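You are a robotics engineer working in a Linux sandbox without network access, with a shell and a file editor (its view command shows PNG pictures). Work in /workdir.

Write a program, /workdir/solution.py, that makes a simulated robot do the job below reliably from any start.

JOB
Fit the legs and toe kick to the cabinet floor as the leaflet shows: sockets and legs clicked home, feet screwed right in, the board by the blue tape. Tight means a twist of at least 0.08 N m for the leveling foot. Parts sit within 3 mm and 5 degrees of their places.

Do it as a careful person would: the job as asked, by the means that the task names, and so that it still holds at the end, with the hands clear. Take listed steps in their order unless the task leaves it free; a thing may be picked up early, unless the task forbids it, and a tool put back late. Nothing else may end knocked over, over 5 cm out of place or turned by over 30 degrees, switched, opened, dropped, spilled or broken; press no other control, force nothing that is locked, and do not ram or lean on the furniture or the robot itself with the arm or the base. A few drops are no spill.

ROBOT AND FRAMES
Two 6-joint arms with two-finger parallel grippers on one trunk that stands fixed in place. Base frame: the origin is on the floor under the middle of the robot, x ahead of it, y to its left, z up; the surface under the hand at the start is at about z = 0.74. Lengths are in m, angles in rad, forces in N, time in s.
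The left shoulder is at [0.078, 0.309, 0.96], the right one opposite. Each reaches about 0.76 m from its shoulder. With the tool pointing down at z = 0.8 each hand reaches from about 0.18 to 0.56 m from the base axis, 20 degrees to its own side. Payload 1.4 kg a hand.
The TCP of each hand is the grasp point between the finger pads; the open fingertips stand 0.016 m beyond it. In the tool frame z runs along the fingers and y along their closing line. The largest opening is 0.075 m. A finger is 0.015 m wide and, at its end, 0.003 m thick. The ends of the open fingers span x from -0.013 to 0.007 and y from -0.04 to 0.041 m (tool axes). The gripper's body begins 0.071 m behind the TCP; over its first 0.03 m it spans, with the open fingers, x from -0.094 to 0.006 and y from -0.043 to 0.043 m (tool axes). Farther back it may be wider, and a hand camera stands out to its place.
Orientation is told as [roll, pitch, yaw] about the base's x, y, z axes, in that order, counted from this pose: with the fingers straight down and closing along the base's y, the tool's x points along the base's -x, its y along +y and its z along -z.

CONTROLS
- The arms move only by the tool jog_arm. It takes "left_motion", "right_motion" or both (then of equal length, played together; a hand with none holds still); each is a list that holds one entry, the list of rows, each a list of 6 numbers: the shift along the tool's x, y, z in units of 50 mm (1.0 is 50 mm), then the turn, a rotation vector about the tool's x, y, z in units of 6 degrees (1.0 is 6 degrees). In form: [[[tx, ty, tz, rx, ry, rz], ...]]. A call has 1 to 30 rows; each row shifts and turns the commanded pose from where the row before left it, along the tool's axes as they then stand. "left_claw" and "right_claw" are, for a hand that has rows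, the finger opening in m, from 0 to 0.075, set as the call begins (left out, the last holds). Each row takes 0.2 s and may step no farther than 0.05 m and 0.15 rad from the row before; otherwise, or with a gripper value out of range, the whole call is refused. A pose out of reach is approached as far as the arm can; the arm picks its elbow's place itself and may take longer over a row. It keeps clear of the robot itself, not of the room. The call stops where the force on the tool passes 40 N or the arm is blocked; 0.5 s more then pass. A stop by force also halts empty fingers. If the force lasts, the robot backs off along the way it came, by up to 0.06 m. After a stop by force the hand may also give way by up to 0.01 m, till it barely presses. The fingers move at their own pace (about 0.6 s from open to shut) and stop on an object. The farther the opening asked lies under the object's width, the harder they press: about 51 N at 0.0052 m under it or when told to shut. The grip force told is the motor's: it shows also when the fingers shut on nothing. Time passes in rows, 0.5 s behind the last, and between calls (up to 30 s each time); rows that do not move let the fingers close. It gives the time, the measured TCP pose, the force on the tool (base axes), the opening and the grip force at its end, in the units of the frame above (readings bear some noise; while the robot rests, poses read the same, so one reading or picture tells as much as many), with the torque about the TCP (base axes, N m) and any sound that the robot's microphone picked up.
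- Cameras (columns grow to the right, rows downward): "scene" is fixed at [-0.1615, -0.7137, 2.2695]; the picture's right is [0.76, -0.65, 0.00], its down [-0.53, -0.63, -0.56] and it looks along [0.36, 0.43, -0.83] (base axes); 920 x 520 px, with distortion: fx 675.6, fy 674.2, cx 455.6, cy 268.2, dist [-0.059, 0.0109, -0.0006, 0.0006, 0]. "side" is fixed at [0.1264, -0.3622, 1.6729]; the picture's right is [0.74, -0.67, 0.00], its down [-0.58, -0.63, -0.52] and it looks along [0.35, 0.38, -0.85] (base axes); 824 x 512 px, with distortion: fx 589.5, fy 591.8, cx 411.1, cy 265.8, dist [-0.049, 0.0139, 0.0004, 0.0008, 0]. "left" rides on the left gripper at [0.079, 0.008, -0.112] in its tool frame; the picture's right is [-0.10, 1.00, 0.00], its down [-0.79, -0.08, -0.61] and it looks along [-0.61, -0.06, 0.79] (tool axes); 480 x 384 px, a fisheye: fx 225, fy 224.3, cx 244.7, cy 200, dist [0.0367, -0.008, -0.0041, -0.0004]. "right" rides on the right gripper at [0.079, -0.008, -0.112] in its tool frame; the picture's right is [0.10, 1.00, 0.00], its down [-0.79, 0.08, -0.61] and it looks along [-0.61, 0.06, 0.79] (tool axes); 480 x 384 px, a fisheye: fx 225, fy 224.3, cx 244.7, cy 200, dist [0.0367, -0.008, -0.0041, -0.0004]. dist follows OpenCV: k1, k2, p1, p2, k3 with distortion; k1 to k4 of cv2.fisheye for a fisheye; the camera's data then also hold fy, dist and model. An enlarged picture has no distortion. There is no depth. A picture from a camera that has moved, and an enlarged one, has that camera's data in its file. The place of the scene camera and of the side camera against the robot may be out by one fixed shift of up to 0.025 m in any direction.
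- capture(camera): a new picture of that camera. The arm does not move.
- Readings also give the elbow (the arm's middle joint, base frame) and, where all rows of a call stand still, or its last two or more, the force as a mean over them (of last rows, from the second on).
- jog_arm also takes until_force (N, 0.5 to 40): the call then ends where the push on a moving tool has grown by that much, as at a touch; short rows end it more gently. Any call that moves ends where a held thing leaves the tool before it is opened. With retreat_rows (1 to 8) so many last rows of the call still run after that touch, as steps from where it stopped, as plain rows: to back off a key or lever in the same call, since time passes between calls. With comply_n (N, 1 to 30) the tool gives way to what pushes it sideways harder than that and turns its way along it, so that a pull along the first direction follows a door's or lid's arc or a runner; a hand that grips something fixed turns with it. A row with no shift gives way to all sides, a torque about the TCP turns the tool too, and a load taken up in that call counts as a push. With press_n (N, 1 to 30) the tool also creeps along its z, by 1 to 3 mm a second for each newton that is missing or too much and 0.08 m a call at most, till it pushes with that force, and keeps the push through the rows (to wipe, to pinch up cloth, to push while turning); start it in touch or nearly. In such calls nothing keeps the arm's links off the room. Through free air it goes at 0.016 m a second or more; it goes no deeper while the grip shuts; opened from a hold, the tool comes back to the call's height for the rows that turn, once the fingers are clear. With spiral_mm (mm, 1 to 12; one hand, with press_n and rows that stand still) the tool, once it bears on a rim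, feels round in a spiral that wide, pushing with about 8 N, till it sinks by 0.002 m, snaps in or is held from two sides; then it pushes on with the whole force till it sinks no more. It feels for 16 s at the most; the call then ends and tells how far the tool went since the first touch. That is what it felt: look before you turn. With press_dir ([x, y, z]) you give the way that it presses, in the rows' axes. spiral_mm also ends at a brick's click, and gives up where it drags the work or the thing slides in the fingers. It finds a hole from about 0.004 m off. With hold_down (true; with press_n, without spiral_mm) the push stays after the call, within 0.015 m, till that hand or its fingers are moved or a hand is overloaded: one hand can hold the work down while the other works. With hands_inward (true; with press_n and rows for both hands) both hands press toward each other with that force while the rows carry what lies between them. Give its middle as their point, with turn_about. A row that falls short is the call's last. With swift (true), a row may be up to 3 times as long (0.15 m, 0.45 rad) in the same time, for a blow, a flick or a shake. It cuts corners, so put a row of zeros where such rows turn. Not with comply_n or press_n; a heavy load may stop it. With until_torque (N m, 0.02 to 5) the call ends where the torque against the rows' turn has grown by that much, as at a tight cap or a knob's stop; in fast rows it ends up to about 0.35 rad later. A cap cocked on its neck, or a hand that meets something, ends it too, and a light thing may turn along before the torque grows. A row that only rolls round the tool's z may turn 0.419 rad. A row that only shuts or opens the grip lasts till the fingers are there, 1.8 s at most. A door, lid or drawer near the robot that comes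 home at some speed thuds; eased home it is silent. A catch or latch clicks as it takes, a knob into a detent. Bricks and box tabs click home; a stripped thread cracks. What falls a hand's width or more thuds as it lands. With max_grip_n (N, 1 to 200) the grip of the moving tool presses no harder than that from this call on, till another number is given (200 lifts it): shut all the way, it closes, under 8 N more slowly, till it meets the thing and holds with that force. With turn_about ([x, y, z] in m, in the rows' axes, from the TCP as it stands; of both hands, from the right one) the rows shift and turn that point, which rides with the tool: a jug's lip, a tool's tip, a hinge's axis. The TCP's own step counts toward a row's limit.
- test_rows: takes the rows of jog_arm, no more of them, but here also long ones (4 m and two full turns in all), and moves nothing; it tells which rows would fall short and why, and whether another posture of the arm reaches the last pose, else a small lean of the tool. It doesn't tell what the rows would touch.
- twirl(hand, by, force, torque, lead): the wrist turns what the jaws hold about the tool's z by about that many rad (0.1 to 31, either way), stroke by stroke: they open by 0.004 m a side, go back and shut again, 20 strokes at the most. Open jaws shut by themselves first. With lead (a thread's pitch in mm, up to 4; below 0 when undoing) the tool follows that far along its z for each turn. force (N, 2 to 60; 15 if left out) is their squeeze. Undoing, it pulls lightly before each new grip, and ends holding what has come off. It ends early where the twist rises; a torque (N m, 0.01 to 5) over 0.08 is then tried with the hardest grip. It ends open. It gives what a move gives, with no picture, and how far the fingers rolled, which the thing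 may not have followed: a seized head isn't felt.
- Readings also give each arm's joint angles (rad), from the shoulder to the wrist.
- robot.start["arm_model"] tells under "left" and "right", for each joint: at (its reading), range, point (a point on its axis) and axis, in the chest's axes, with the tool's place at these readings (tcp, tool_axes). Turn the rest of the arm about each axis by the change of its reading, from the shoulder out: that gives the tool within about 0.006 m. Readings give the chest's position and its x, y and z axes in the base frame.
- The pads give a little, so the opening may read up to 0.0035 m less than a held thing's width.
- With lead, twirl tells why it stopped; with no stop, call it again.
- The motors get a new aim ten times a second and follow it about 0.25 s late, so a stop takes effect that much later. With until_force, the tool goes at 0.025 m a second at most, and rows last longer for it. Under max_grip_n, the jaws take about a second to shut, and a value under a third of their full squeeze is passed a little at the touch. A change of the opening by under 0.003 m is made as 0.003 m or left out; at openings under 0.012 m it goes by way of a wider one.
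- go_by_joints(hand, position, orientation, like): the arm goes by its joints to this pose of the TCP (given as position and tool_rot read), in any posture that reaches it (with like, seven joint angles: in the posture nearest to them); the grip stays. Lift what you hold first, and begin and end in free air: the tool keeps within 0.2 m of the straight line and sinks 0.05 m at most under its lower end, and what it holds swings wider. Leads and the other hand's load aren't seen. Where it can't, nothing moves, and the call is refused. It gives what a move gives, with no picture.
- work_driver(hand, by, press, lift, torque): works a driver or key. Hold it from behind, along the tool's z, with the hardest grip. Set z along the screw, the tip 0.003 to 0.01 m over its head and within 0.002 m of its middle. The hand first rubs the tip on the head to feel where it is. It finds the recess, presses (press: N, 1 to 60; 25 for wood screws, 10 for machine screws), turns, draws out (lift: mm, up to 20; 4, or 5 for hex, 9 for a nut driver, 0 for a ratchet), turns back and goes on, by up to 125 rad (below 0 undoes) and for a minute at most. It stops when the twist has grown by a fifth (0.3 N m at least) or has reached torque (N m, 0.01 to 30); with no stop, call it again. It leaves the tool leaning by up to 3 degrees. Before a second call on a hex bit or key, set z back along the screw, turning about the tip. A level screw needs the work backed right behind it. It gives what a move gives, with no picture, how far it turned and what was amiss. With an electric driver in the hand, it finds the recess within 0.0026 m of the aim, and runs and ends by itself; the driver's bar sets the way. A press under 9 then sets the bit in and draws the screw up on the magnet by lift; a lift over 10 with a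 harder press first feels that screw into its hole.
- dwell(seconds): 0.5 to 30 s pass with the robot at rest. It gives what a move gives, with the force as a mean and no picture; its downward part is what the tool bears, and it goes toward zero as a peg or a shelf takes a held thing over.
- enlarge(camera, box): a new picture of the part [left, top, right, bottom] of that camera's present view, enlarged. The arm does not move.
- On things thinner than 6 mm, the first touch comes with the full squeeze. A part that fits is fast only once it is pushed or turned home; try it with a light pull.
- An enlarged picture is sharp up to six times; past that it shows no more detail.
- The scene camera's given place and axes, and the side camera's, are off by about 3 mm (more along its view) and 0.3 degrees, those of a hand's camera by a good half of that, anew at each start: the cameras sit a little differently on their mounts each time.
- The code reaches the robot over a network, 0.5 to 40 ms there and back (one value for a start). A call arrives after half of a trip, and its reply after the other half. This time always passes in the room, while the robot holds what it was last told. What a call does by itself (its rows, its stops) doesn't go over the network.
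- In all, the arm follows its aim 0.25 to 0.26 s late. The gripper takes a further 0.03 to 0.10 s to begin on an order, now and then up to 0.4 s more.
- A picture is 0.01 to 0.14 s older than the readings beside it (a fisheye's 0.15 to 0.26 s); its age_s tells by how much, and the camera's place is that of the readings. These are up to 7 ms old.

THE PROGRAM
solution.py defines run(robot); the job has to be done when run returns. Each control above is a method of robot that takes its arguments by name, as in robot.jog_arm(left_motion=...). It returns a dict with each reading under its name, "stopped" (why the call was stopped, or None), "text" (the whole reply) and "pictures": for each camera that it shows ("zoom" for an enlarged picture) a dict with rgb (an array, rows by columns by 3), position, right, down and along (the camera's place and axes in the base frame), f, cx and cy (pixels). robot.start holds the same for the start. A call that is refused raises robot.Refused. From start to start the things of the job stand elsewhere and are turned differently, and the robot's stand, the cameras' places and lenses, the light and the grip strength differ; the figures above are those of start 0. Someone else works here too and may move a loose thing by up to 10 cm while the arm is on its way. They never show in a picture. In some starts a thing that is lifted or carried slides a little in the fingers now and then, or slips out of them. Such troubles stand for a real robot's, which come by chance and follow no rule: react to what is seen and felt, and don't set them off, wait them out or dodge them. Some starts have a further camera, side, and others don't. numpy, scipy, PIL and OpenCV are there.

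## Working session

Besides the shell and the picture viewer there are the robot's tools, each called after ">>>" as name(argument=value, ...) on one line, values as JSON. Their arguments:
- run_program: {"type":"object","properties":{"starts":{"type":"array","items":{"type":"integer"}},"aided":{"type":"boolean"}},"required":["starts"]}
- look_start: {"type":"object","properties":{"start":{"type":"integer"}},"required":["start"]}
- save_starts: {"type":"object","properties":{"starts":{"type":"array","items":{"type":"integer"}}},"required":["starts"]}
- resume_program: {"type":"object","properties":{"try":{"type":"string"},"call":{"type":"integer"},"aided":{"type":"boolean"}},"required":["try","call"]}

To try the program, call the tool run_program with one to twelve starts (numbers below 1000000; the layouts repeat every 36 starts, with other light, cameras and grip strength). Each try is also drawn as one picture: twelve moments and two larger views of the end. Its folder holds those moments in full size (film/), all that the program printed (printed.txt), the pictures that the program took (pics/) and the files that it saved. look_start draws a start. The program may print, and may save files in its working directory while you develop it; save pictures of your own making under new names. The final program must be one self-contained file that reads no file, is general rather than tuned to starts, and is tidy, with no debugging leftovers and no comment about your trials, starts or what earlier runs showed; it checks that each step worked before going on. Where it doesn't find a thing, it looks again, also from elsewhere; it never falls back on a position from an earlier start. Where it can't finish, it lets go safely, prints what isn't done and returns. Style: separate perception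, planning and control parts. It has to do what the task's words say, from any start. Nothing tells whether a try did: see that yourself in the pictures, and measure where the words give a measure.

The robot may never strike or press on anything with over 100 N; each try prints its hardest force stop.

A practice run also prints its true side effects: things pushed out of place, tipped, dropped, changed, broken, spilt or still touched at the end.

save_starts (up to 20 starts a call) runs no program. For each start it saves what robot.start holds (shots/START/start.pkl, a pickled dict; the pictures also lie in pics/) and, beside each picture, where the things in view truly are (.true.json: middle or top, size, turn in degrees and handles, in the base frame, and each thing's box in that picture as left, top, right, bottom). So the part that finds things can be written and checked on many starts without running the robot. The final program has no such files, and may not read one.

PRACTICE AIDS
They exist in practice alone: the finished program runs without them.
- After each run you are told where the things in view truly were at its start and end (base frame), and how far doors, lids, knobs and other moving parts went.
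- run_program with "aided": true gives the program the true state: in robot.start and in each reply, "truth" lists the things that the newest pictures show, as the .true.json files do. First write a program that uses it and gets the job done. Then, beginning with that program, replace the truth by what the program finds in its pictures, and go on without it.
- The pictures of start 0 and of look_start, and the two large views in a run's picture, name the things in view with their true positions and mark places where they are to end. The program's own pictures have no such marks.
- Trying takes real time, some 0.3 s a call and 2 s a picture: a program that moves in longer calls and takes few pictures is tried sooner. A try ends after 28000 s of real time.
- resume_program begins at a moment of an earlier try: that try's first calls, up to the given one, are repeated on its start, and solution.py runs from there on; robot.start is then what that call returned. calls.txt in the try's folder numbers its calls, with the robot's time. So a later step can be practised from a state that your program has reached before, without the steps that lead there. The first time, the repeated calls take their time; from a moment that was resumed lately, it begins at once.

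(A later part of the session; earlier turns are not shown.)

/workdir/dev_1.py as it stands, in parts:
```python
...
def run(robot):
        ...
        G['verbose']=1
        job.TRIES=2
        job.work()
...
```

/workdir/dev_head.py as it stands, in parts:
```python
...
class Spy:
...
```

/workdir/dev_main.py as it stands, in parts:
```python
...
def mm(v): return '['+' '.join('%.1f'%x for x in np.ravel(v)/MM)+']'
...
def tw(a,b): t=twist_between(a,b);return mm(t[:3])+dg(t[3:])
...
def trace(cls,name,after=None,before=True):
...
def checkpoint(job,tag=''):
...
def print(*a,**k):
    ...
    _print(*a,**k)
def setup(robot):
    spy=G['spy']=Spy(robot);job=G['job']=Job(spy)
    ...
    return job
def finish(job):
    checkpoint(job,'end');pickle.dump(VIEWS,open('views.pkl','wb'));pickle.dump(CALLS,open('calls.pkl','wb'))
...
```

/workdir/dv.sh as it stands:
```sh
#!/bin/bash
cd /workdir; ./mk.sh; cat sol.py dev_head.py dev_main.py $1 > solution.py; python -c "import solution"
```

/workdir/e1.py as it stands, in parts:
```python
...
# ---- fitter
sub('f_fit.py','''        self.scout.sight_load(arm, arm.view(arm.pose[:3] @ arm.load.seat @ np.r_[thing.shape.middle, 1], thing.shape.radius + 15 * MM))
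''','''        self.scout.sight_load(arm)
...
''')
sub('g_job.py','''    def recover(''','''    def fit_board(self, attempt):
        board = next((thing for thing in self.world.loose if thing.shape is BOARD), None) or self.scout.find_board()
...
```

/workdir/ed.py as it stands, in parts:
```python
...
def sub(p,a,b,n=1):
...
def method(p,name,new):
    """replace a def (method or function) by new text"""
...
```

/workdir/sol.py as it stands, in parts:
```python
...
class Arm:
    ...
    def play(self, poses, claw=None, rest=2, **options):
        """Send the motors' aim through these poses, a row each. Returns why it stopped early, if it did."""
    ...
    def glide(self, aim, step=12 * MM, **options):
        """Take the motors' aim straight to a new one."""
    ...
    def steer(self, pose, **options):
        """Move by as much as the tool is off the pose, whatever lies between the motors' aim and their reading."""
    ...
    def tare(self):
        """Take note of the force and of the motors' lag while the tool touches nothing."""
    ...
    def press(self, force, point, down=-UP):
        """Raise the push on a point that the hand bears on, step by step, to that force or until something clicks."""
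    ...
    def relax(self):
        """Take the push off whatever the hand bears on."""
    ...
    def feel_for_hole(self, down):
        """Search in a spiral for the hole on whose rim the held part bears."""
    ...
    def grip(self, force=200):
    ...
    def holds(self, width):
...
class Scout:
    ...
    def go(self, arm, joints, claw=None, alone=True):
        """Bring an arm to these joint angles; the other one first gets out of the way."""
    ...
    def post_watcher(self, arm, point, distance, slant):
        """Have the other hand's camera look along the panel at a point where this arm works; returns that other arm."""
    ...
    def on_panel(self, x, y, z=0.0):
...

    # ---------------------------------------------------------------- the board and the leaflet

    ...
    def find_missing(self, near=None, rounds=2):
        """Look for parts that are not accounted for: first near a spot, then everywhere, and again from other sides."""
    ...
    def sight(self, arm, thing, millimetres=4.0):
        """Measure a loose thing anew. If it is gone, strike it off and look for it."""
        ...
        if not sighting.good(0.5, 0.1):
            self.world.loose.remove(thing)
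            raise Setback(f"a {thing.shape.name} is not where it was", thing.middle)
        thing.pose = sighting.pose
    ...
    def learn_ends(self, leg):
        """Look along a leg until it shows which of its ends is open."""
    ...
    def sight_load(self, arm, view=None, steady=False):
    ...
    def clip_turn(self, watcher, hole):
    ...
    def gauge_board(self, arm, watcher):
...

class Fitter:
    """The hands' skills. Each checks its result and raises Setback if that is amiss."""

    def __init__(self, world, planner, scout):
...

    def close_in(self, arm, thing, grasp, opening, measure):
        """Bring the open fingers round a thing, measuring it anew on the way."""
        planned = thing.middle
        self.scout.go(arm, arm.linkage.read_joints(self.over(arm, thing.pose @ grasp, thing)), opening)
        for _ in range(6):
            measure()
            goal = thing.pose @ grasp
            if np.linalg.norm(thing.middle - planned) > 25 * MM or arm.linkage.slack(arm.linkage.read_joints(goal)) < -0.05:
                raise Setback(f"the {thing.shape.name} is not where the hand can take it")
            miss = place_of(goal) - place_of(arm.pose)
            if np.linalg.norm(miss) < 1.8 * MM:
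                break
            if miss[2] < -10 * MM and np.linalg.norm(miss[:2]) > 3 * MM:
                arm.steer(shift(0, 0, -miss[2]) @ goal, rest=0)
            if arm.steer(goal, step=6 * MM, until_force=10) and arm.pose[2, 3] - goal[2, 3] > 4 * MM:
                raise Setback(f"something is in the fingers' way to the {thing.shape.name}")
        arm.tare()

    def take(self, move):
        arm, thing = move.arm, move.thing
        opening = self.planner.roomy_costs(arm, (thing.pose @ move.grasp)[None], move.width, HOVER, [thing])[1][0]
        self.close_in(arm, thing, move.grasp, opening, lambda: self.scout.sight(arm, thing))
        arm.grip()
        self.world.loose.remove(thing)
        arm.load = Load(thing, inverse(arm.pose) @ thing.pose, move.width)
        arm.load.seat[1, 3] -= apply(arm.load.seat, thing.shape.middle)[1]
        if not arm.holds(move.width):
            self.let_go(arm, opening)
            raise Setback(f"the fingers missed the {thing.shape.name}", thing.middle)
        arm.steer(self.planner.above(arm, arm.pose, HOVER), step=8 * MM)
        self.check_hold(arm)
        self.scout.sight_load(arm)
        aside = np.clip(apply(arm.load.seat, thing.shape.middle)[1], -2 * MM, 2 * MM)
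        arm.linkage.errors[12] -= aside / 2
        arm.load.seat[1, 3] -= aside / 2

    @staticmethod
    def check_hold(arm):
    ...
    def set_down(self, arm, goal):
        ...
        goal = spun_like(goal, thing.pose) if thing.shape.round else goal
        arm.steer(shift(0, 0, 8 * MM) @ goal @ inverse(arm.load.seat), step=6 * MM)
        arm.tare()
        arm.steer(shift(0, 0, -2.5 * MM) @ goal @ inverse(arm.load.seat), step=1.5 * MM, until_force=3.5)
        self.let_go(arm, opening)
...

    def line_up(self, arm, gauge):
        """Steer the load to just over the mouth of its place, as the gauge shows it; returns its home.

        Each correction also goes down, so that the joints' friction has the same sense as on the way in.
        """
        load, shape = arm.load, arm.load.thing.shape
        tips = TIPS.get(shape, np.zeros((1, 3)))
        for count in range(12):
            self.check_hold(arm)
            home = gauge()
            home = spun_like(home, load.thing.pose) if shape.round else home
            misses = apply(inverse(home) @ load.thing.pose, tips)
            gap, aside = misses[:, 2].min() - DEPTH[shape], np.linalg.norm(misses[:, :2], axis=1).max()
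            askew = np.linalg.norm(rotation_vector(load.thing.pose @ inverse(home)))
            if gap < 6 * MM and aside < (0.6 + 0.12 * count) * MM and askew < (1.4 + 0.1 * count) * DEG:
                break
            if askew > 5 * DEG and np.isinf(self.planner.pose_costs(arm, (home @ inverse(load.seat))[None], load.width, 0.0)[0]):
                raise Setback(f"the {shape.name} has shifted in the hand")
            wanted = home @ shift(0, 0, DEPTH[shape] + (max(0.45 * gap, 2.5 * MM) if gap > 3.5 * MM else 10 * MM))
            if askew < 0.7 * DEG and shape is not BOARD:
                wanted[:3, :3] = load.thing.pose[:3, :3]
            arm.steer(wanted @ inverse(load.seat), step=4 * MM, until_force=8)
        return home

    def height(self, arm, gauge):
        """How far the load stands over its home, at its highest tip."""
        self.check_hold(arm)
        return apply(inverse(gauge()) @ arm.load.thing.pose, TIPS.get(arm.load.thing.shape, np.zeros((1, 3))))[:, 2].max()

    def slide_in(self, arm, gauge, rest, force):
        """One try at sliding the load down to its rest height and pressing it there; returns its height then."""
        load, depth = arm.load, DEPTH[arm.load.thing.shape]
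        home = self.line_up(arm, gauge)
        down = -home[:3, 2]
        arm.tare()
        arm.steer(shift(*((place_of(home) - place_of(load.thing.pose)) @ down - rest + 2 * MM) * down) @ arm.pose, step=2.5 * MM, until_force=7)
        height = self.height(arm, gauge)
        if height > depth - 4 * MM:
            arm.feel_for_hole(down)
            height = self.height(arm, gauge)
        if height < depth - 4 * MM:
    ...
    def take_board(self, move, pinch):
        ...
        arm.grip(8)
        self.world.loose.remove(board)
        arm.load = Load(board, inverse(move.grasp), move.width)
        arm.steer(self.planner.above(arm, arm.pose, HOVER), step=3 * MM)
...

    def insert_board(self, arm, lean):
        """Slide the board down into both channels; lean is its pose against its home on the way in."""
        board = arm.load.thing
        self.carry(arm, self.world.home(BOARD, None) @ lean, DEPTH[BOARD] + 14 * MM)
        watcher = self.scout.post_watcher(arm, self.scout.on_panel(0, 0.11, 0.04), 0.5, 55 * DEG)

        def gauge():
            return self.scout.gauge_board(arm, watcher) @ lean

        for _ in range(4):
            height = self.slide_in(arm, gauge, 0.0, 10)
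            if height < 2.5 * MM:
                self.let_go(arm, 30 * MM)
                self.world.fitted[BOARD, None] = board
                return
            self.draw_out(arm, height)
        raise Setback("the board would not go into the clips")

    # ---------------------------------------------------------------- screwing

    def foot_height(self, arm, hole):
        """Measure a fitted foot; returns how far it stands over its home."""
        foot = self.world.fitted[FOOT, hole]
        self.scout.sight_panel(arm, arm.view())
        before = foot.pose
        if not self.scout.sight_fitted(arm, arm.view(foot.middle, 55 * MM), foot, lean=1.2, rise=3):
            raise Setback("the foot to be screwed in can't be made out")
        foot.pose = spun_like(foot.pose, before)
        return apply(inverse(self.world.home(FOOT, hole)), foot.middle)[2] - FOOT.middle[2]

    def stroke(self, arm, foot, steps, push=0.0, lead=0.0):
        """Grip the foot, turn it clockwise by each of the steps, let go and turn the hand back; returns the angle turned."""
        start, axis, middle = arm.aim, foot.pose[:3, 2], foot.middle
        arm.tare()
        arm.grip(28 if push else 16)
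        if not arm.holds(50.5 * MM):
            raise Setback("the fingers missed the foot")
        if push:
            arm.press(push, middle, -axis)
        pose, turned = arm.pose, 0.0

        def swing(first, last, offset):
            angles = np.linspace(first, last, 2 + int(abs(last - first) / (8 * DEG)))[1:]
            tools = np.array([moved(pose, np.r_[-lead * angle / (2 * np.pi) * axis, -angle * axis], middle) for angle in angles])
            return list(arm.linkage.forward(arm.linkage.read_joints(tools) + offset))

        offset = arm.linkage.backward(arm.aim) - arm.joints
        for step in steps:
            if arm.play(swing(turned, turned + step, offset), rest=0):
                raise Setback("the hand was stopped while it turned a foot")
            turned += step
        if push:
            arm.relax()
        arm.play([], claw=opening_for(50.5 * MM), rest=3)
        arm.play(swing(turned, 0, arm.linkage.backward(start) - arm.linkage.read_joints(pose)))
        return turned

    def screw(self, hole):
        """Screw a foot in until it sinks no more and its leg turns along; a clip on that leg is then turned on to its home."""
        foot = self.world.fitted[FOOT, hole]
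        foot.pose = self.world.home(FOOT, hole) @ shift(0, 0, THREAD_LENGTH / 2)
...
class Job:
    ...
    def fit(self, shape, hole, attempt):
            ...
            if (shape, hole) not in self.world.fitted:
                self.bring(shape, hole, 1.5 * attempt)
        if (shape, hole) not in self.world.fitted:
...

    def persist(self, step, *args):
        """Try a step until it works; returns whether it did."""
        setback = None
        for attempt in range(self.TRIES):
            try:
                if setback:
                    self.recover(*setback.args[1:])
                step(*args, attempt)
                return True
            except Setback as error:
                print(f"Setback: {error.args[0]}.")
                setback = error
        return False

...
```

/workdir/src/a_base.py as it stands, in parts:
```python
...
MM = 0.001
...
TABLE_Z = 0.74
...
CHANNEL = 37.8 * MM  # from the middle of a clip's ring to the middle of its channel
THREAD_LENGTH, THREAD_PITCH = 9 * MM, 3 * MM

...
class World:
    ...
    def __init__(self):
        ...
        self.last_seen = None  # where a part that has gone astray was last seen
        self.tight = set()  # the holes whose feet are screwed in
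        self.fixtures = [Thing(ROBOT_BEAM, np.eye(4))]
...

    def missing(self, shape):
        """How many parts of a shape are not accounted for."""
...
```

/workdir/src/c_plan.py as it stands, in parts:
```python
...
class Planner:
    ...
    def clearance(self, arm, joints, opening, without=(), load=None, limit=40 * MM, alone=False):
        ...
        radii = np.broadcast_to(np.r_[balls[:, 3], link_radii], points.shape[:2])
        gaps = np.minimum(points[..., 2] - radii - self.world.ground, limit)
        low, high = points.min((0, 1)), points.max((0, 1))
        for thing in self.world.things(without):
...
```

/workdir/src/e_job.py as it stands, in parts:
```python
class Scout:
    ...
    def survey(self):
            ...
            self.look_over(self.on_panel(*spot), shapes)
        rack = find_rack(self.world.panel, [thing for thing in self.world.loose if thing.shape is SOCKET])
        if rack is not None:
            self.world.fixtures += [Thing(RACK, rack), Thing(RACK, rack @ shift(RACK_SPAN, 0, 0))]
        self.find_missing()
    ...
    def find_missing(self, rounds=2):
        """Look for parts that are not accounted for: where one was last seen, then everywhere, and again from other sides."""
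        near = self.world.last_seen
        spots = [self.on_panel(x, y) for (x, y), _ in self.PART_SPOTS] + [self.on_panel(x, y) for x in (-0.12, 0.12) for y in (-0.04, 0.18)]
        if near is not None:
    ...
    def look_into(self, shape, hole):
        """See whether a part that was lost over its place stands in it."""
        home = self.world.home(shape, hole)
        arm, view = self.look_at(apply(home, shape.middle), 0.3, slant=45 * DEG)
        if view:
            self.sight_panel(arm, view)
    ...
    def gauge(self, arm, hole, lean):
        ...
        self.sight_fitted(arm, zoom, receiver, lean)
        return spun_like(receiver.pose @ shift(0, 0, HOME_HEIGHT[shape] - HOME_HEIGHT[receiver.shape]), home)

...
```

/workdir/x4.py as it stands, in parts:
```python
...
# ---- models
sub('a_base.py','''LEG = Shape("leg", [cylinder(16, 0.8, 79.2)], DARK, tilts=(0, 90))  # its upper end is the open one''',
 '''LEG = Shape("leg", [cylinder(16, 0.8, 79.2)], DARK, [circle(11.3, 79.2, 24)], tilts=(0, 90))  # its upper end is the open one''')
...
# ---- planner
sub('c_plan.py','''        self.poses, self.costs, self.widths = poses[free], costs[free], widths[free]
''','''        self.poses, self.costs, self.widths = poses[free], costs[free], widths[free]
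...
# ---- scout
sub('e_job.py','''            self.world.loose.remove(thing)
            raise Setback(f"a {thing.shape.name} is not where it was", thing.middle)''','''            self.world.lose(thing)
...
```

```bash
cd /workdir && cat > x5.py <<'E'
from ed import *
sub('c_plan.py','''        gaps = np.minimum(points[..., 2] - radii - self.world.ground, limit)
''','''        heights = points[..., 2] - radii
        gaps = np.clip(heights - self.world.ground, np.minimum(heights - TABLE_Z, 3 * MM), limit)
''')
method('f_fit.py','close_in','''
    def close_in(self, arm, thing, grasp, opening, measure):
        """Bring the open fingers round a thing, measuring it anew on the way."""
        planned = thing.middle
        self.scout.go(arm, arm.linkage.read_joints(self.over(arm, thing.pose @ grasp, thing)), opening)
        for count in range(6):
            measure()
            goal = thing.pose @ grasp
            if np.linalg.norm(thing.middle - planned) > 25 * MM or arm.linkage.slack(arm.linkage.read_joints(goal)) < -0.05:
                raise Setback(f"the {thing.shape.name} is not where the hand can take it")
            if np.linalg.norm(place_of(goal) - place_of(arm.pose)) < (1.5 + 0.3 * count) * MM:
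                break
            if arm.steer(goal, 6 * MM, DIP, until_force=10) and arm.pose[2, 3] - goal[2, 3] > 4 * MM:
                raise Setback(f"something is in the fingers' way to the {thing.shape.name}")
        arm.tare()
''')
method('f_fit.py','take','''
    def take(self, move):
        arm, thing = move.arm, move.thing
        opening = self.planner.roomy_costs(arm, (thing.pose @ move.grasp)[None], move.width, HOVER, [thing])[1][0]
        self.close_in(arm, thing, move.grasp, opening, lambda: self.scout.sight(arm, thing))
        arm.grip()
        self.world.lose(thing)
        arm.load = Load(thing, inverse(arm.pose) @ thing.pose, move.width)
        arm.load.seat[1, 3] -= apply(arm.load.seat, thing.shape.middle)[1]
        if not arm.holds(move.width) or arm.steer(self.planner.above(arm, arm.pose, HOVER), 8 * MM, until_force=14):
            self.let_go(arm, opening)
            raise Setback(f"the {thing.shape.name} did not come up with the hand")
        self.check_hold(arm)
        if not self.scout.sight_load(arm, fresh=True):
            raise Setback(f"the {thing.shape.name} in the hand can't be made out")
        aside = np.clip(apply(arm.load.seat, thing.shape.middle)[1], -2 * MM, 2 * MM)
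        arm.linkage.errors[12] -= aside / 2
        arm.load.seat[1, 3] -= aside / 2
''')
sub('f_fit.py','''        self.scout.sight_load(arm)
        goal = spun_like''','''        self.scout.sight_load(arm)
        goal = spun_like''')
sub('f_fit.py','''        arm.steer(shift(0, 0, 8 * MM) @ goal @ inverse(arm.load.seat), step=6 * MM)
        arm.tare()
''','''        for height in (9 * MM, 5 * MM):
            arm.steer(shift(0, 0, height) @ goal @ inverse(arm.load.seat), 6 * MM, DIP)
        arm.tare()
''')
sub('f_fit.py','''        self.world.loose.remove(thing)
        self.scout.find_missing(thing.middle + draw)''','''        thing.pose = shift(*draw) @ thing.pose
        self.world.lose(thing)''')
s=open('/workdir/src/f_fit.py').read()
i=s.index('    def line_up(');j=s.index('    # ---------------------------------------------------------------- the board')
s=s[:i]+'''    def line_up(self, arm, gauge):
        """Steer the load to just over the mouth of its place, as the gauge shows it; returns its home."""
        load, shape = arm.load, arm.load.thing.shape
        for count in range(10):
            self.check_hold(arm)
            home = gauge()
            home = spun_like(home, load.thing.pose) if shape.round else home
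            misses = apply(inverse(home) @ load.thing.pose, TIPS.get(shape, np.zeros((1, 3))))
            gap, aside = misses[:, 2].min() - DEPTH[shape], np.linalg.norm(misses[:, :2], axis=1).max()
            askew = np.linalg.norm(rotation_vector(load.thing.pose @ inverse(home)))
            if count and gap < 8 * MM and aside < (0.45 + 0.15 * count) * MM and askew < (1.2 + 0.2 * count) * DEG:
                break
            if askew > 5 * DEG and np.isinf(self.planner.pose_costs(arm, (home @ inverse(load.seat))[None], load.width, 0, reserve=0)[0]):
                raise Setback(f"the {shape.name} has shifted in the hand")
            wanted = home @ shift(0, 0, DEPTH[shape] + (4.5 if count else 6.5) * MM)
            if askew < 0.7 * DEG and shape is not BOARD:
                wanted[:3, :3] = load.thing.pose[:3, :3]
            arm.steer(wanted @ inverse(load.seat), 4 * MM, DIP, until_force=9)
        return home

    def slide_in(self, arm, gauge, height, rest=0.0):
        """Slide the load into the mouth of its place and on toward its rest height; returns the way that is down."""
        load, depth = arm.load, DEPTH[arm.load.thing.shape]
        for attempt in range(3):
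            home = self.line_up(arm, gauge)
            down = -home[:3, 2]
            arm.tare()
            way = (place_of(home) - place_of(load.thing.pose)) @ down - rest + 2 * MM
            arm.glide(shift(*way * down) @ arm.aim, 2.5 * MM, until_force=7)
            for feel in (True, False):
                self.check_hold(arm)
                if height() < depth - 5 * MM:
                    return down
                if feel:
                    arm.feel_for_hole(down)
            self.lift_off(arm, height)
        raise Setback(f"the {load.thing.shape.name} would not go into its place")

    def lift_off(self, arm, height):
        """Draw the load up until it is seen to be clear of its place."""
        arm.relax()
        for _ in range(4):
            lacking = DEPTH[arm.load.thing.shape] + 10 * MM - height()
            if lacking < 4 * MM:
                return
            arm.steer(self.planner.above(arm, arm.pose, lacking), 3 * MM, until_force=14)

    def show_leg(self, arm, home, rise):
        """Measure a held leg over the bare panel, for its end is lost against a dark socket."""
        inward = 70 * MM * unit((place_of(self.world.panel.pose) - place_of(home)) * [1, 1, 0])
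        goal = self.planner.spin_for(arm, home, rise)[0]
        joints = arm.linkage.read_joints(shift(*inward + rise * UP) @ goal @ inverse(arm.load.seat))
        if arm.linkage.slack(joints) > SLACK / 2:
            self.scout.go(arm, joints)
            self.check_hold(arm)
            self.scout.sight_load(arm)

    def insert(self, arm, hole, lean):
        """Slide the load into its place and press it home; what takes it may lean by so many degrees."""
        thing, shape = arm.load.thing, arm.load.thing.shape
        rest, clicking, clicks = THREAD_LENGTH if shape is FOOT else 0.0, shape in (SOCKET, LEG), arm.clicks
        if shape is LEG:
            self.show_leg(arm, self.world.home(shape, hole), DEPTH[shape] + 18 * MM)
        _, opening = self.carry(arm, self.world.home(shape, hole), DEPTH[shape] + 18 * MM)
        down = self.slide_in(arm, lambda: self.scout.gauge(arm, hole, lean), lambda: self.scout.height_of_load(arm, hole), rest)
        for attempt in range(4):
            if arm.clicks <= clicks:
                if attempt:
                    arm.grip_anew()
                arm.press(27 + 4 * attempt if clicking else 7, apply(arm.pose, place_of(arm.load.seat)), down)
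            if not clicking and self.scout.height_of_load(arm, hole) < rest + 3 * MM:
                break
        self.let_go(arm, opening)
        thing.pose = self.world.home(shape, hole) @ shift(0, 0, rest)
        self.world.fitted[shape, hole] = thing
        if clicking and arm.clicks > clicks:
            return
        height = self.scout.height_of_fitted(arm, shape, hole, rise=5)
        if clicking or height is None or height > rest + 3.5 * MM:
            self.world.lose(self.world.fitted.pop((shape, hole)))
            raise Setback(f"the {shape.name} did not go right home")

'''+s[j:]
i=s.index('    def insert_board(');j=s.index('    # ---------------------------------------------------------------- screwing')
s=s[:i]+'''    def insert_board(self, arm, lean):
        """Slide the board down into both channels; lean is its pose against its home on the way in."""
        board = arm.load.thing
        self.carry(arm, self.world.home(BOARD, None) @ lean, DEPTH[BOARD] + 14 * MM)
        watcher = self.scout.post_watcher(arm, self.scout.on_panel(0, 0.11, 0.04), 0.5, 55 * DEG)

        def gauge():
            return self.scout.gauge_board(arm, watcher) @ lean

        def height():
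            return apply(inverse(gauge()) @ board.pose, TIPS[BOARD])[:, 2].max()

        down = self.slide_in(arm, gauge, height)
        for force in (7, 12, 18):
            arm.press(force, place_of(board.pose), down)
            if height() < 2 * MM:
                break
        self.let_go(arm, 30 * MM)
        self.world.fitted[BOARD, None] = board

'''+s[j:]
i=s.index('    def foot_height(')
s=s[:i]+'''    def foot_height(self, arm, hole):
        height = self.scout.height_of_fitted(arm, FOOT, hole)
        if height is None:
            raise Setback("the foot to be screwed in can't be made out")
        return height

    def centre(self, arm, hole, grasp):
        """Centre the open fingers on a fitted foot; returns the foot's height over its home."""
        foot = self.world.fitted[FOOT, hole]
        for count in range(4):
            height = self.foot_height(arm, hole)
            goal = foot.pose @ grasp
            if np.linalg.norm(place_of(goal) - place_of(arm.pose)) < (1.2 + 0.3 * count) * MM:
                break
            arm.steer(goal, 5 * MM, DIP)
        return height

    def stroke(self, arm, hole, steps, push=0.0, lead=0.0):
        """Grip a foot, turn it clockwise by each of the steps, let go and turn the hand back; returns the angle turned."""
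        foot, start = self.world.fitted[FOOT, hole], arm.aim
        axis, middle = foot.pose[:3, 2], foot.middle
        arm.tare()
        arm.grip(28 if push else 16)
        if not arm.holds(50.5 * MM):
            raise Setback("the fingers missed the foot")
        if push:
            arm.press(push, middle, -axis)
        pose, turned = arm.pose, 0.0

        def swing(first, last, offset):
            angles = np.linspace(first, last, 2 + int(abs(last - first) / (8 * DEG)))[1:]
            tools = np.array([moved(pose, np.r_[-lead * angle / (2 * np.pi) * axis, -angle * axis], middle) for angle in angles])
            return list(arm.linkage.forward(arm.linkage.read_joints(tools) + offset))

        offset = arm.linkage.backward(arm.aim) - arm.joints
        for step in steps:
            if arm.play(swing(turned, turned + step, offset), rest=0):
                raise Setback("the hand was stopped while it turned a foot")
            turned += step
            self.world.turned[hole] += step
        if push:
            arm.relax()
        arm.play([], claw=opening_for(50.5 * MM), rest=3)
        arm.play(swing(turned, 0, arm.linkage.backward(start) - arm.linkage.read_joints(pose)))
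        return turned

    def screw(self, hole):
        """Screw a foot in until it sinks no more and turns its leg along, against the friction of the pressed socket."""
        foot, turned = self.world.fitted[FOOT, hole], self.world.turned
        foot.pose = self.world.home(FOOT, hole) @ shift(0, 0, THREAD_LENGTH / 2)
        arm, grasp, sweep = self.planner.stroke(foot)
        self.close_in(arm, foot, grasp, opening_for(50.5 * MM), lambda: self.foot_height(arm, hole))
        free_run = 2 * np.pi * THREAD_LENGTH / THREAD_PITCH - 40 * DEG
        while turned[hole] < free_run - 1e-6:
            self.centre(arm, hole, grasp)
            self.stroke(arm, hole, [min(sweep, free_run - turned[hole])], lead=THREAD_PITCH)
        if hole in CLIP_HOLES:
            self.tighten_with_clip(arm, hole, grasp, sweep)
        else:
            for _ in range(int(np.ceil(np.pi / sweep - 1e-6))):
                self.centre(arm, hole, grasp)
                self.stroke(arm, hole, [sweep], push=12)
        height = self.foot_height(arm, hole)
        arm.steer(self.over(arm, arm.pose, foot), 8 * MM)
        if height > 2.8 * MM:
            turned[hole] = free_run - 2 * np.pi * (height - 1.5 * MM) / THREAD_PITCH
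            raise Setback("the foot is not right in")

    def tighten_with_clip(self, arm, hole, grasp, sweep):
        """Turn a foot on in small steps until its leg's clip is seen to follow.

        If that leaves the clip past its home, it is taken on round, for turning back would loosen the foot.
        """
        watcher = self.scout.post_watcher(arm, apply(self.world.home(CLIP, hole), CLIP_CHANNEL.middle), 0.38, 50 * DEG)
        yaws = []

        def next_step():
            yaw = self.scout.clip_turn(watcher, hole)
            if yaw is None:
                return 40 * DEG
            yaws.append(yaw)
            if np.abs(wrap(np.median(yaws[:3]) - np.array(yaws))).max() < 2.5 * DEG:
                return (4 if len(yaws) < 30 else 15) * DEG
            left = yaw % (2 * np.pi)
            return 0.0 if abs(yaw) < 4 * DEG else max(left - 14 * DEG, 0.7 * left)

        def steps():
            room = sweep
            while room > 1 * DEG and (step := next_step()):
                yield min(room, step)
                room -= step

        for _ in range(int(6 * np.pi / sweep) + 3):
            if not next_step():
                return
            self.centre(arm, hole, grasp)
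            self.stroke(arm, hole, steps(), push=12)
        raise Setback("the clip does not come round to its place")
'''
open('/workdir/src/f_fit.py','w').write(s)
sub('f_fit.py','''        self.scout.sight_load(arm)

    def insert_board''','''        self.scout.sight_load(arm, fresh=True)

    def insert_board''')
sub('f_fit.py','''        self.world.loose.remove(board)
''','''        self.world.lose(board)
''')
sub('f_fit.py','''

class Fitter:''','''

DIP = 7 * MM  # fine moves end with this much of a descent


class Fitter:''')
sub('a_base.py','''        self.tight = set()''','''        self.turned = dict.fromkeys(HOLES, 0.0)  # how far each foot has been turned
        self.tight = set()''')
# ---- job
method('g_job.py','bring','''
    def bring(self, shape, hole, attempt):
        """Make one move toward having a part of that shape in its place."""
        if self.world.missing(shape):
            self.scout.look_into(shape, hole)
            self.scout.find_missing()
        things = [thing for thing in self.world.loose if thing.shape is shape]
        for thing in things:
            self.scout.learn_ends(thing)
        things = [thing for thing in things if thing.ends_known]
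        if not things:
            raise Setback(f"no {shape.name} is at hand")
        self.world.move_panel(level(self.world.panel.pose, PANEL_Z))
        move = self.planner.next_move(things, self.world.home(shape, hole), 1.0 * attempt)
        if move is None:
            self.fitter.rake(*self.planner.rake(things))
        else:
            self.fitter.take(move)
            if move.final:
                self.fitter.insert(move.arm, hole, 1.2 if attempt or shape is FOOT else 0.5)
            else:
                self.fitter.set_down(move.arm, move.goal)
''')
sub('g_job.py','self.bring(shape, hole, 1.5 * attempt)','self.bring(shape, hole, attempt)')
method('g_job.py','recover','''
    def recover(self):
        """Free the hands after a setback, and find again what has gone astray."""
        for arm in self.arms:
            if arm.load and not arm.holds(arm.load.width):
                self.world.last_seen, arm.load = place_of(arm.pose), None
            self.fitter.back_off(arm)
        if self.world.panel:
            self.scout.check_panel()
        for arm in self.arms:
            if arm.load:
                self.fitter.put_aside(arm)
''')
method('g_job.py','persist','''
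    def persist(self, step, *args):
        """Try a step until it works; returns whether it did."""
        for attempt in range(self.TRIES):
            try:
                if attempt:
                    self.recover()
                step(*args, attempt)
                return True
            except Setback as setback:
                print(f"Setback: {setback}.")
        return False
''')
E
python x5.py && ./mk.sh && python -c "import sol" && grep -n "def look_at" -A12 sol.py | head -5
```

```text
1362:    def look_at(self, point, distance, arms=None, alone=True, **wishes):
1363-        """Bring the best placed free hand's camera to bear on a point; returns the arm and its view, or None twice."""
1364-        choices = [(*self.planner.viewpoint(arm, point, distance, alone=alone, **wishes), arm) for arm in arms or self.arms if not arm.load]
1365-        _, joints, arm = min(choices, key=lambda choice: choice[0])
1366-        if joints is None:
```

```bash
cd /workdir && cat > x6.py <<'E'
from ed import *
method('f_fit.py','screw','''
    def screw(self, hole):
        """Screw a foot in until it sinks no more and turns its leg along, against the friction of the pressed socket."""
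        foot, turned = self.world.fitted[FOOT, hole], self.world.turned
        foot.pose = self.world.home(FOOT, hole) @ shift(0, 0, THREAD_LENGTH / 2)
        arm, grasp, sweep = self.planner.stroke(foot)
        self.close_in(arm, foot, grasp, opening_for(FOOT_WIDTH), lambda: self.foot_height(arm, hole))
        while turned[hole] < FREE_RUN - 1 * DEG:
            self.centre(arm, hole, grasp)
            self.stroke(arm, hole, [min(sweep, FREE_RUN - turned[hole])])
        if hole in CLIP_HOLES:
            self.tighten_with_clip(arm, hole, grasp, sweep)
        else:
            while turned[hole] < SURELY_TIGHT - 1 * DEG:
                self.centre(arm, hole, grasp)
                self.stroke(arm, hole, [sweep], tighten=True)
        height = self.foot_height(arm, hole)
        arm.steer(self.over(arm, arm.pose, foot), 8 * MM)
        if height > 2.8 * MM:
            turned[hole] = FREE_RUN - 2 * np.pi * (height - 1.5 * MM) / THREAD_PITCH
            raise Setback("the foot is not right in")
''')
method('f_fit.py','tighten_with_clip','''
    def tighten_with_clip(self, arm, hole, grasp, sweep):
        """Turn a foot on in small steps until its leg's clip is seen to follow.

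        If that leaves the clip past its home, it is taken on round, for turning back would loosen the foot.
        """
        watcher = self.scout.post_watcher(arm, apply(self.world.home(CLIP, hole), CLIP_CHANNEL.middle), 0.38, 50 * DEG)
        yaws, tight = [], False

        def next_step():
            nonlocal tight
            yaw = self.scout.clip_turn(watcher, hole)
            if yaw is None:
                return 40 * DEG
            yaws.append(yaw)
            followed = wrap(np.median(yaws[:5]) - np.array(yaws[-2:]))
            tight |= followed[0] > 1.2 * DEG and followed[-1] > 3 * DEG or self.world.turned[hole] > SURELY_TIGHT
            if not tight:
                return (2 if followed[-1] > 1.2 * DEG else 3.5 if len(yaws) < 30 else 15) * DEG
            left = yaw % (2 * np.pi)
            return 0.0 if abs(yaw) < 4.5 * DEG else max(left - 14 * DEG, 0.7 * left)

        def steps():
            room = sweep
            while room > 1 * DEG and (step := next_step()):
                yield min(room, step)
                room -= step

        for _ in range(int(6 * np.pi / sweep) + 3):
            if not next_step():
                return
            self.centre(arm, hole, grasp)
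            self.stroke(arm, hole, steps(), tighten=True)
        raise Setback("the clip does not come round to its place")
''')
method('f_fit.py','stroke','''
    def stroke(self, arm, hole, steps, tighten=False):
        """Grip a foot, turn it clockwise by each of the steps, let go and turn the hand back.

        The hand follows the thread down; to tighten, it presses on the foot instead.
        """
        foot, start = self.world.fitted[FOOT, hole], arm.aim
        axis, middle, lead = foot.pose[:3, 2], foot.middle, 0.0 if tighten else THREAD_PITCH / (2 * np.pi)
        arm.tare()
        arm.grip(28 if tighten else 16)
        if not arm.holds(FOOT_WIDTH):
            raise Setback("the fingers missed the foot")
        if tighten:
            arm.press(12, middle, -axis)
        pose, turned = arm.pose, 0.0

        def swing(first, last, offset):
            angles = np.linspace(first, last, 2 + int(abs(last - first) / (8 * DEG)))[1:]
            tools = np.array([moved(pose, -angle * np.r_[lead * axis, axis], middle) for angle in angles])
            return list(arm.linkage.forward(arm.linkage.read_joints(tools) + offset))

        offset = arm.linkage.backward(arm.aim) - arm.joints
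        for step in steps:
            if arm.play(swing(turned, turned + step, offset), rest=0):
                raise Setback("the hand was stopped while it turned a foot")
            turned += step
            self.world.turned[hole] += step
        if tighten:
            arm.relax()
        arm.play([], claw=opening_for(FOOT_WIDTH), rest=3)
        arm.play(swing(turned, 0, arm.linkage.backward(start) - arm.linkage.read_joints(pose)))
''')
sub('f_fit.py','''DIP = 7 * MM  # fine moves end with this much of a descent
''','''DIP = 7 * MM  # fine moves end with this much of a descent
FREE_RUN = 2 * np.pi * THREAD_LENGTH / THREAD_PITCH - 40 * DEG  # a foot is turned this far before it is tightened
SURELY_TIGHT = FREE_RUN + 180 * DEG
''')
sub('a_base.py','THREAD_LENGTH, THREAD_PITCH = 9 * MM, 3 * MM','THREAD_LENGTH, THREAD_PITCH, FOOT_WIDTH = 9 * MM, 3 * MM, 50.5 * MM')
sub('c_plan.py','opening_for(50.5 * MM)','opening_for(FOOT_WIDTH)')
sub('e_job.py','''        return spun_like(receiver.pose @ shift(0, 0, HOME_HEIGHT[shape] - HOME_HEIGHT[receiver.shape]), home)''',
'''        home = home @ turn("z", CLIP_LEAD)
        return spun_like(receiver.pose @ shift(0, 0, HOME_HEIGHT[shape] - HOME_HEIGHT[receiver.shape]), home)''')
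sub('a_base.py','''THREAD_LENGTH, THREAD_PITCH, FOOT''','''CLIP_LEAD = 2 * DEG  # a clip is set this far anticlockwise of its home, since tightening the foot takes it along
THREAD_LENGTH, THREAD_PITCH, FOOT''')
sub('g_job.py','''        if self.world.missing(shape):
            self.scout.look_into(shape, hole)
            self.scout.find_missing()
        things = [thing for thing in self.world.loose if thing.shape is shape]
''','''        if self.world.last_seen is not None or not self.world.at_hand(shape):
            self.scout.look_into(shape, hole)
            self.scout.find_missing()
        things = self.world.at_hand(shape)
''')
sub('a_base.py','''    def missing(self, shape):''','''    def at_hand(self, shape):
        return [thing for thing in self.loose if thing.shape is shape]

    def missing(self, shape):''')
sub('e_job.py','''        near = self.world.last_seen
''','''        near, self.world.last_seen = self.world.last_seen, None
''')
sub('e_job.py','''        home = self.world.home(shape, hole)
        arm, view = self.look_at(apply(home, shape.middle), 0.3, slant=45 * DEG)
''','''        home, near = self.world.home(shape, hole), self.world.last_seen
        if not self.world.missing(shape) or near is not None and np.linalg.norm((near - place_of(home))[:2]) > 60 * MM:
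            return
        arm, view = self.look_at(apply(home, shape.middle), 0.3, slant=45 * DEG)
''')
# taking a thing is not losing it
sub('f_fit.py','''        self.world.lose(thing)
        arm.load = Load(thing''','''        self.world.loose.remove(thing)
        arm.load = Load(thing''')
sub('f_fit.py','''            self.let_go(arm, opening)
            raise Setback(f"the {thing.shape.name} did not come up with the hand")''','''            self.world.lose(thing)
            self.let_go(arm, opening)
            raise Setback(f"the {thing.shape.name} did not come up with the hand")''')
sub('f_fit.py','''        self.world.lose(board)
''','''        self.world.loose.remove(board)
''')
sub('e_job.py','''        self.world.fixtures += [Thing(RACK''','''        self.world.fixtures += [Thing(RACK''') if 0 else None
sub('e_job.py','rack = find_rack(self.world.panel, [thing for thing in self.world.loose if thing.shape is SOCKET])','rack = find_rack(self.world.panel, self.world.at_hand(SOCKET))')
# dev tracing
s=open('dev_main.py').read()
i=s.index('def setup(robot)');j=s.index('def finish(job)')
s=s[:i]+'''def tru(job,hole,names=('leveling foot','cabinet leg','leg socket','toe kick clip')):
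    T=G['spy'].truth
    if not T: return ''
    T=T['things'] if isinstance(T,dict) else T
    f=[t for t in T if t['name']=='cabinet floor']
    if f: G['tp']=f[0]
    f=G.get('tp')
    if not f: return ''
    P=shift(*f['centre'][:2],PANEL_Z)@turn('z',f['yaw']*DEG);out=[]
    for t in T:
        p=apply(inverse(P),np.array(t['centre']))/MM
        if hole is None:
            if t['name']=='toe kick board': out.append('board%s t%s y%.0f'%(mm(p*MM),t['tilt'],wrap((t['yaw']-f['yaw'])*DEG)/DEG))
        elif t['name'] in names and np.hypot(*(p[:2]-HOLES[hole]))<25:
            out.append('%s(%.0f %.0f %.0f t%s y%.0f)'%(t['name'].split()[-1],*(p[:2]-HOLES[hole]),p[2],t['tilt'],wrap((t['yaw']-f['yaw'])*DEG)/DEG))
    return ' T:'+' '.join(out)
def setup(robot):
    spy=G['spy']=Spy(robot);job=G['job']=Job(spy)
    for n in('take','set_down','rake','insert','screw','let_go','back_off','put_aside','take_board','insert_board','tighten_with_clip','straighten','lift_off'):
        if hasattr(Fitter,n): trace(Fitter,n)
    trace(Fitter,'stroke',lambda s,r,arm,hole,*a:'%.0f'%(s.world.turned[hole]/DEG),False)
    trace(Fitter,'centre',lambda s,r,arm,hole,*a:'h %.1f off%s'%(r/MM,mm(apply(inverse(s.world.home(FOOT,hole)),s.world.fitted[FOOT,hole].middle)[:2]))+tru(job,hole),False)
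    trace(Fitter,'close_in',lambda s,r,arm,th,g,*a:tw(th.pose@g,arm.pose),False)
    trace(Scout,'gauge',lambda s,r,arm,hole,*a:tw(spun_like(r,arm.load.thing.pose) if arm.load.thing.shape.round else r,arm.load.thing.pose)+' rl%.1f'%(lean_of(r,s.world.panel.pose)/DEG)+tru(job,hole),False)
    trace(Arm,'press',lambda s,r,*a:'F'+str((s.force-s.idle_force).round(0))+' z %.1f'%(s.pose[2,3]/MM),False)
    trace(Arm,'grip',lambda s,r,*a:'w %.1f'%(s.width/MM),False)
    trace(Arm,'grip_anew')
    trace(Arm,'feel_for_hole',lambda s,r,*a:'z %.1f'%(s.pose[2,3]/MM))
    for n in('find_missing','learn_ends','find_board','find_panel','check_panel'): trace(Scout,n,lambda s,r,*a:'',n!='learn_ends')
    f=Job.bring
    def bring(self,shape,hole,*a):
        checkpoint(self,'%s %s'%(shape.name,hole));return f(self,shape,hole,*a)
    Job.bring=bring
    trace(Scout,'height_of_load',lambda s,r,arm,hole:'%.1f'%(r/MM)+tru(job,hole),False)
    trace(Scout,'clip_turn',lambda s,r,w,hole:('None' if r is None else '%.1f'%(r/DEG))+' @%.0f'%(s.world.turned[hole]/DEG)+tru(job,hole,('toe kick clip','leveling foot')),False)
    trace(Scout,'post_watcher',lambda s,r,arm,p,*a:mm(apply(inverse(s.world.panel.pose),place_of(r.pose@r.mount))),False)
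    trace(Scout,'gauge_board',lambda s,r,arm,w:tw(np.eye(4),inverse(r)@arm.load.thing.pose)+' F'+str(arm.force.round(0))+tru(job,None),False)
    f3=Job.fit_board
    def fit_board(self,*a): checkpoint(job,'board');return f3(self,*a)
    Job.fit_board=fit_board
    f2=Fitter.screw
    def screw(self,*a): checkpoint(job,'screw');return f2(self,*a)
    Fitter.screw=screw
    return job
'''+s[j:]
open('dev_main.py','w').write(s)
E
python x6.py && sed -i 's/job.TRIES=2/job.TRIES=4/' dev_1.py && ./dv.sh dev_1.py && cat u8.py; grep -n "truth" devexp.py | head -5
```

```text
from u3 import *
import sys
class A:
    def __init__(s,h): s.side=h;s.linkage=Linkage(h);s.joints=Job.parking(None);s.pose=s.linkage.forward(s.joints);s.load=None
def world(s,rng):
    W=World();W.ground=TABLE_Z;W.panel=Thing(PANEL,tpanel(s));T=truth(s)
    for t in T:
        if t['name'] in SH:
            sh=SH[t['name']];tilt=min(sh.tilts,key=lambda a:abs(a-t['tilt']*DEG));W.loose.append(Thing(sh,sh.resting(np.array(t['centre']),TABLE_Z,tilt,t['yaw']*DEG)))
            if sh is BOARD: W.fixtures.append(Thing(LEAFLET,W.loose[-1].pose@shift({5:-.08,34:-.08,0:.047,7:.09}.get(s,0),.06,0)@LEAFLET_LEAN))
    return W
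if __name__=='__main__':
  for s in eval(sys.argv[1]):
    W=world(s,None);arms=[A('left'),A('right')];P=Planner(W,arms);line=[];t0=time.time()
    holes=sorted(HOLES,key=lambda h:-min(np.linalg.norm(place_of(W.home(SOCKET,h))-a.linkage.base) for a in arms))
    for sh in(SOCKET,CLIP,LEG,FOOT):
        line.append(sh.name[0].upper())
        for h in holes:
            if sh is CLIP and h not in CLIP_HOLES: continue
            st=''
            for k in range(5):
                T=[t for t in W.loose if t.shape is sh]
                if not T: st='none';break
                try: m=P.next_move(T,W.home(sh,h))
                except Setback:
                    try: t,a,tool,d=P.rake(T);t.pose=shift(*d)@t.pose;st+='RAKE%s%.0f/%.0f'%(a.side[0],np.arccos(-tool[2,2])/DEG,np.linalg.norm(d)/MM);continue
                    except Setback: st+='FAIL';break
                lean=np.arccos(-(m.thing.pose@m.grasp)[2,2])/DEG;al=np.arccos(-m.grasp[2,2])/DEG
                st+=m.arm.side[0]+('%.0f'%al if m.final else '%.0f'%lean+('_' if m.goal[2,2]<.5 else '^'))
                m.thing.pose=m.goal
                if m.final:
                    W.loose.remove(m.thing);W.fitted[sh,h]=m.thing
                    if sh is FOOT: a,g,sw=P.stroke(m.thing);st+='(%s%.0f/%.0f)'%(a.side[0],np.arccos(-g[2,2])/DEG,sw/DEG)
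                    break
            line.append(st)
    try: m,g=P.board_move([t for t in W.loose if t.shape is BOARD][0],W.home(BOARD,None));b='%s x%.0f p%.0f sk%.0f ln%.0f'%(m.arm.side[0],m.grasp[0,3]/MM,np.arccos(-m.grasp[2,2])/DEG,np.linalg.norm(rotation_vector(g@inverse(m.grasp)))/DEG,np.arccos(m.goal[2,2].clip(-1,1))/DEG)
    except Setback: b='BFAIL'
    line=[x for x in line if 'FAIL' in x or 'RAKE' in x]+[b]
    print(s,*line,'%.0fs'%(time.time()-t0),flush=True)
4:        s.r=robot;s.T=robot.start['truth'];s.A={h:Arm(robot,h) for h in('left','right')};s.cor={}
6:        r=s.r.capture(camera=cam);s.T=r['truth'];return r
28:        A.rep(tag);extra={k:v for k,v in A.last.items() if not k.startswith(('left_','right_','chest','left joints','right joints')) and k not in('text','pictures','truth','clock','stopped')}
```

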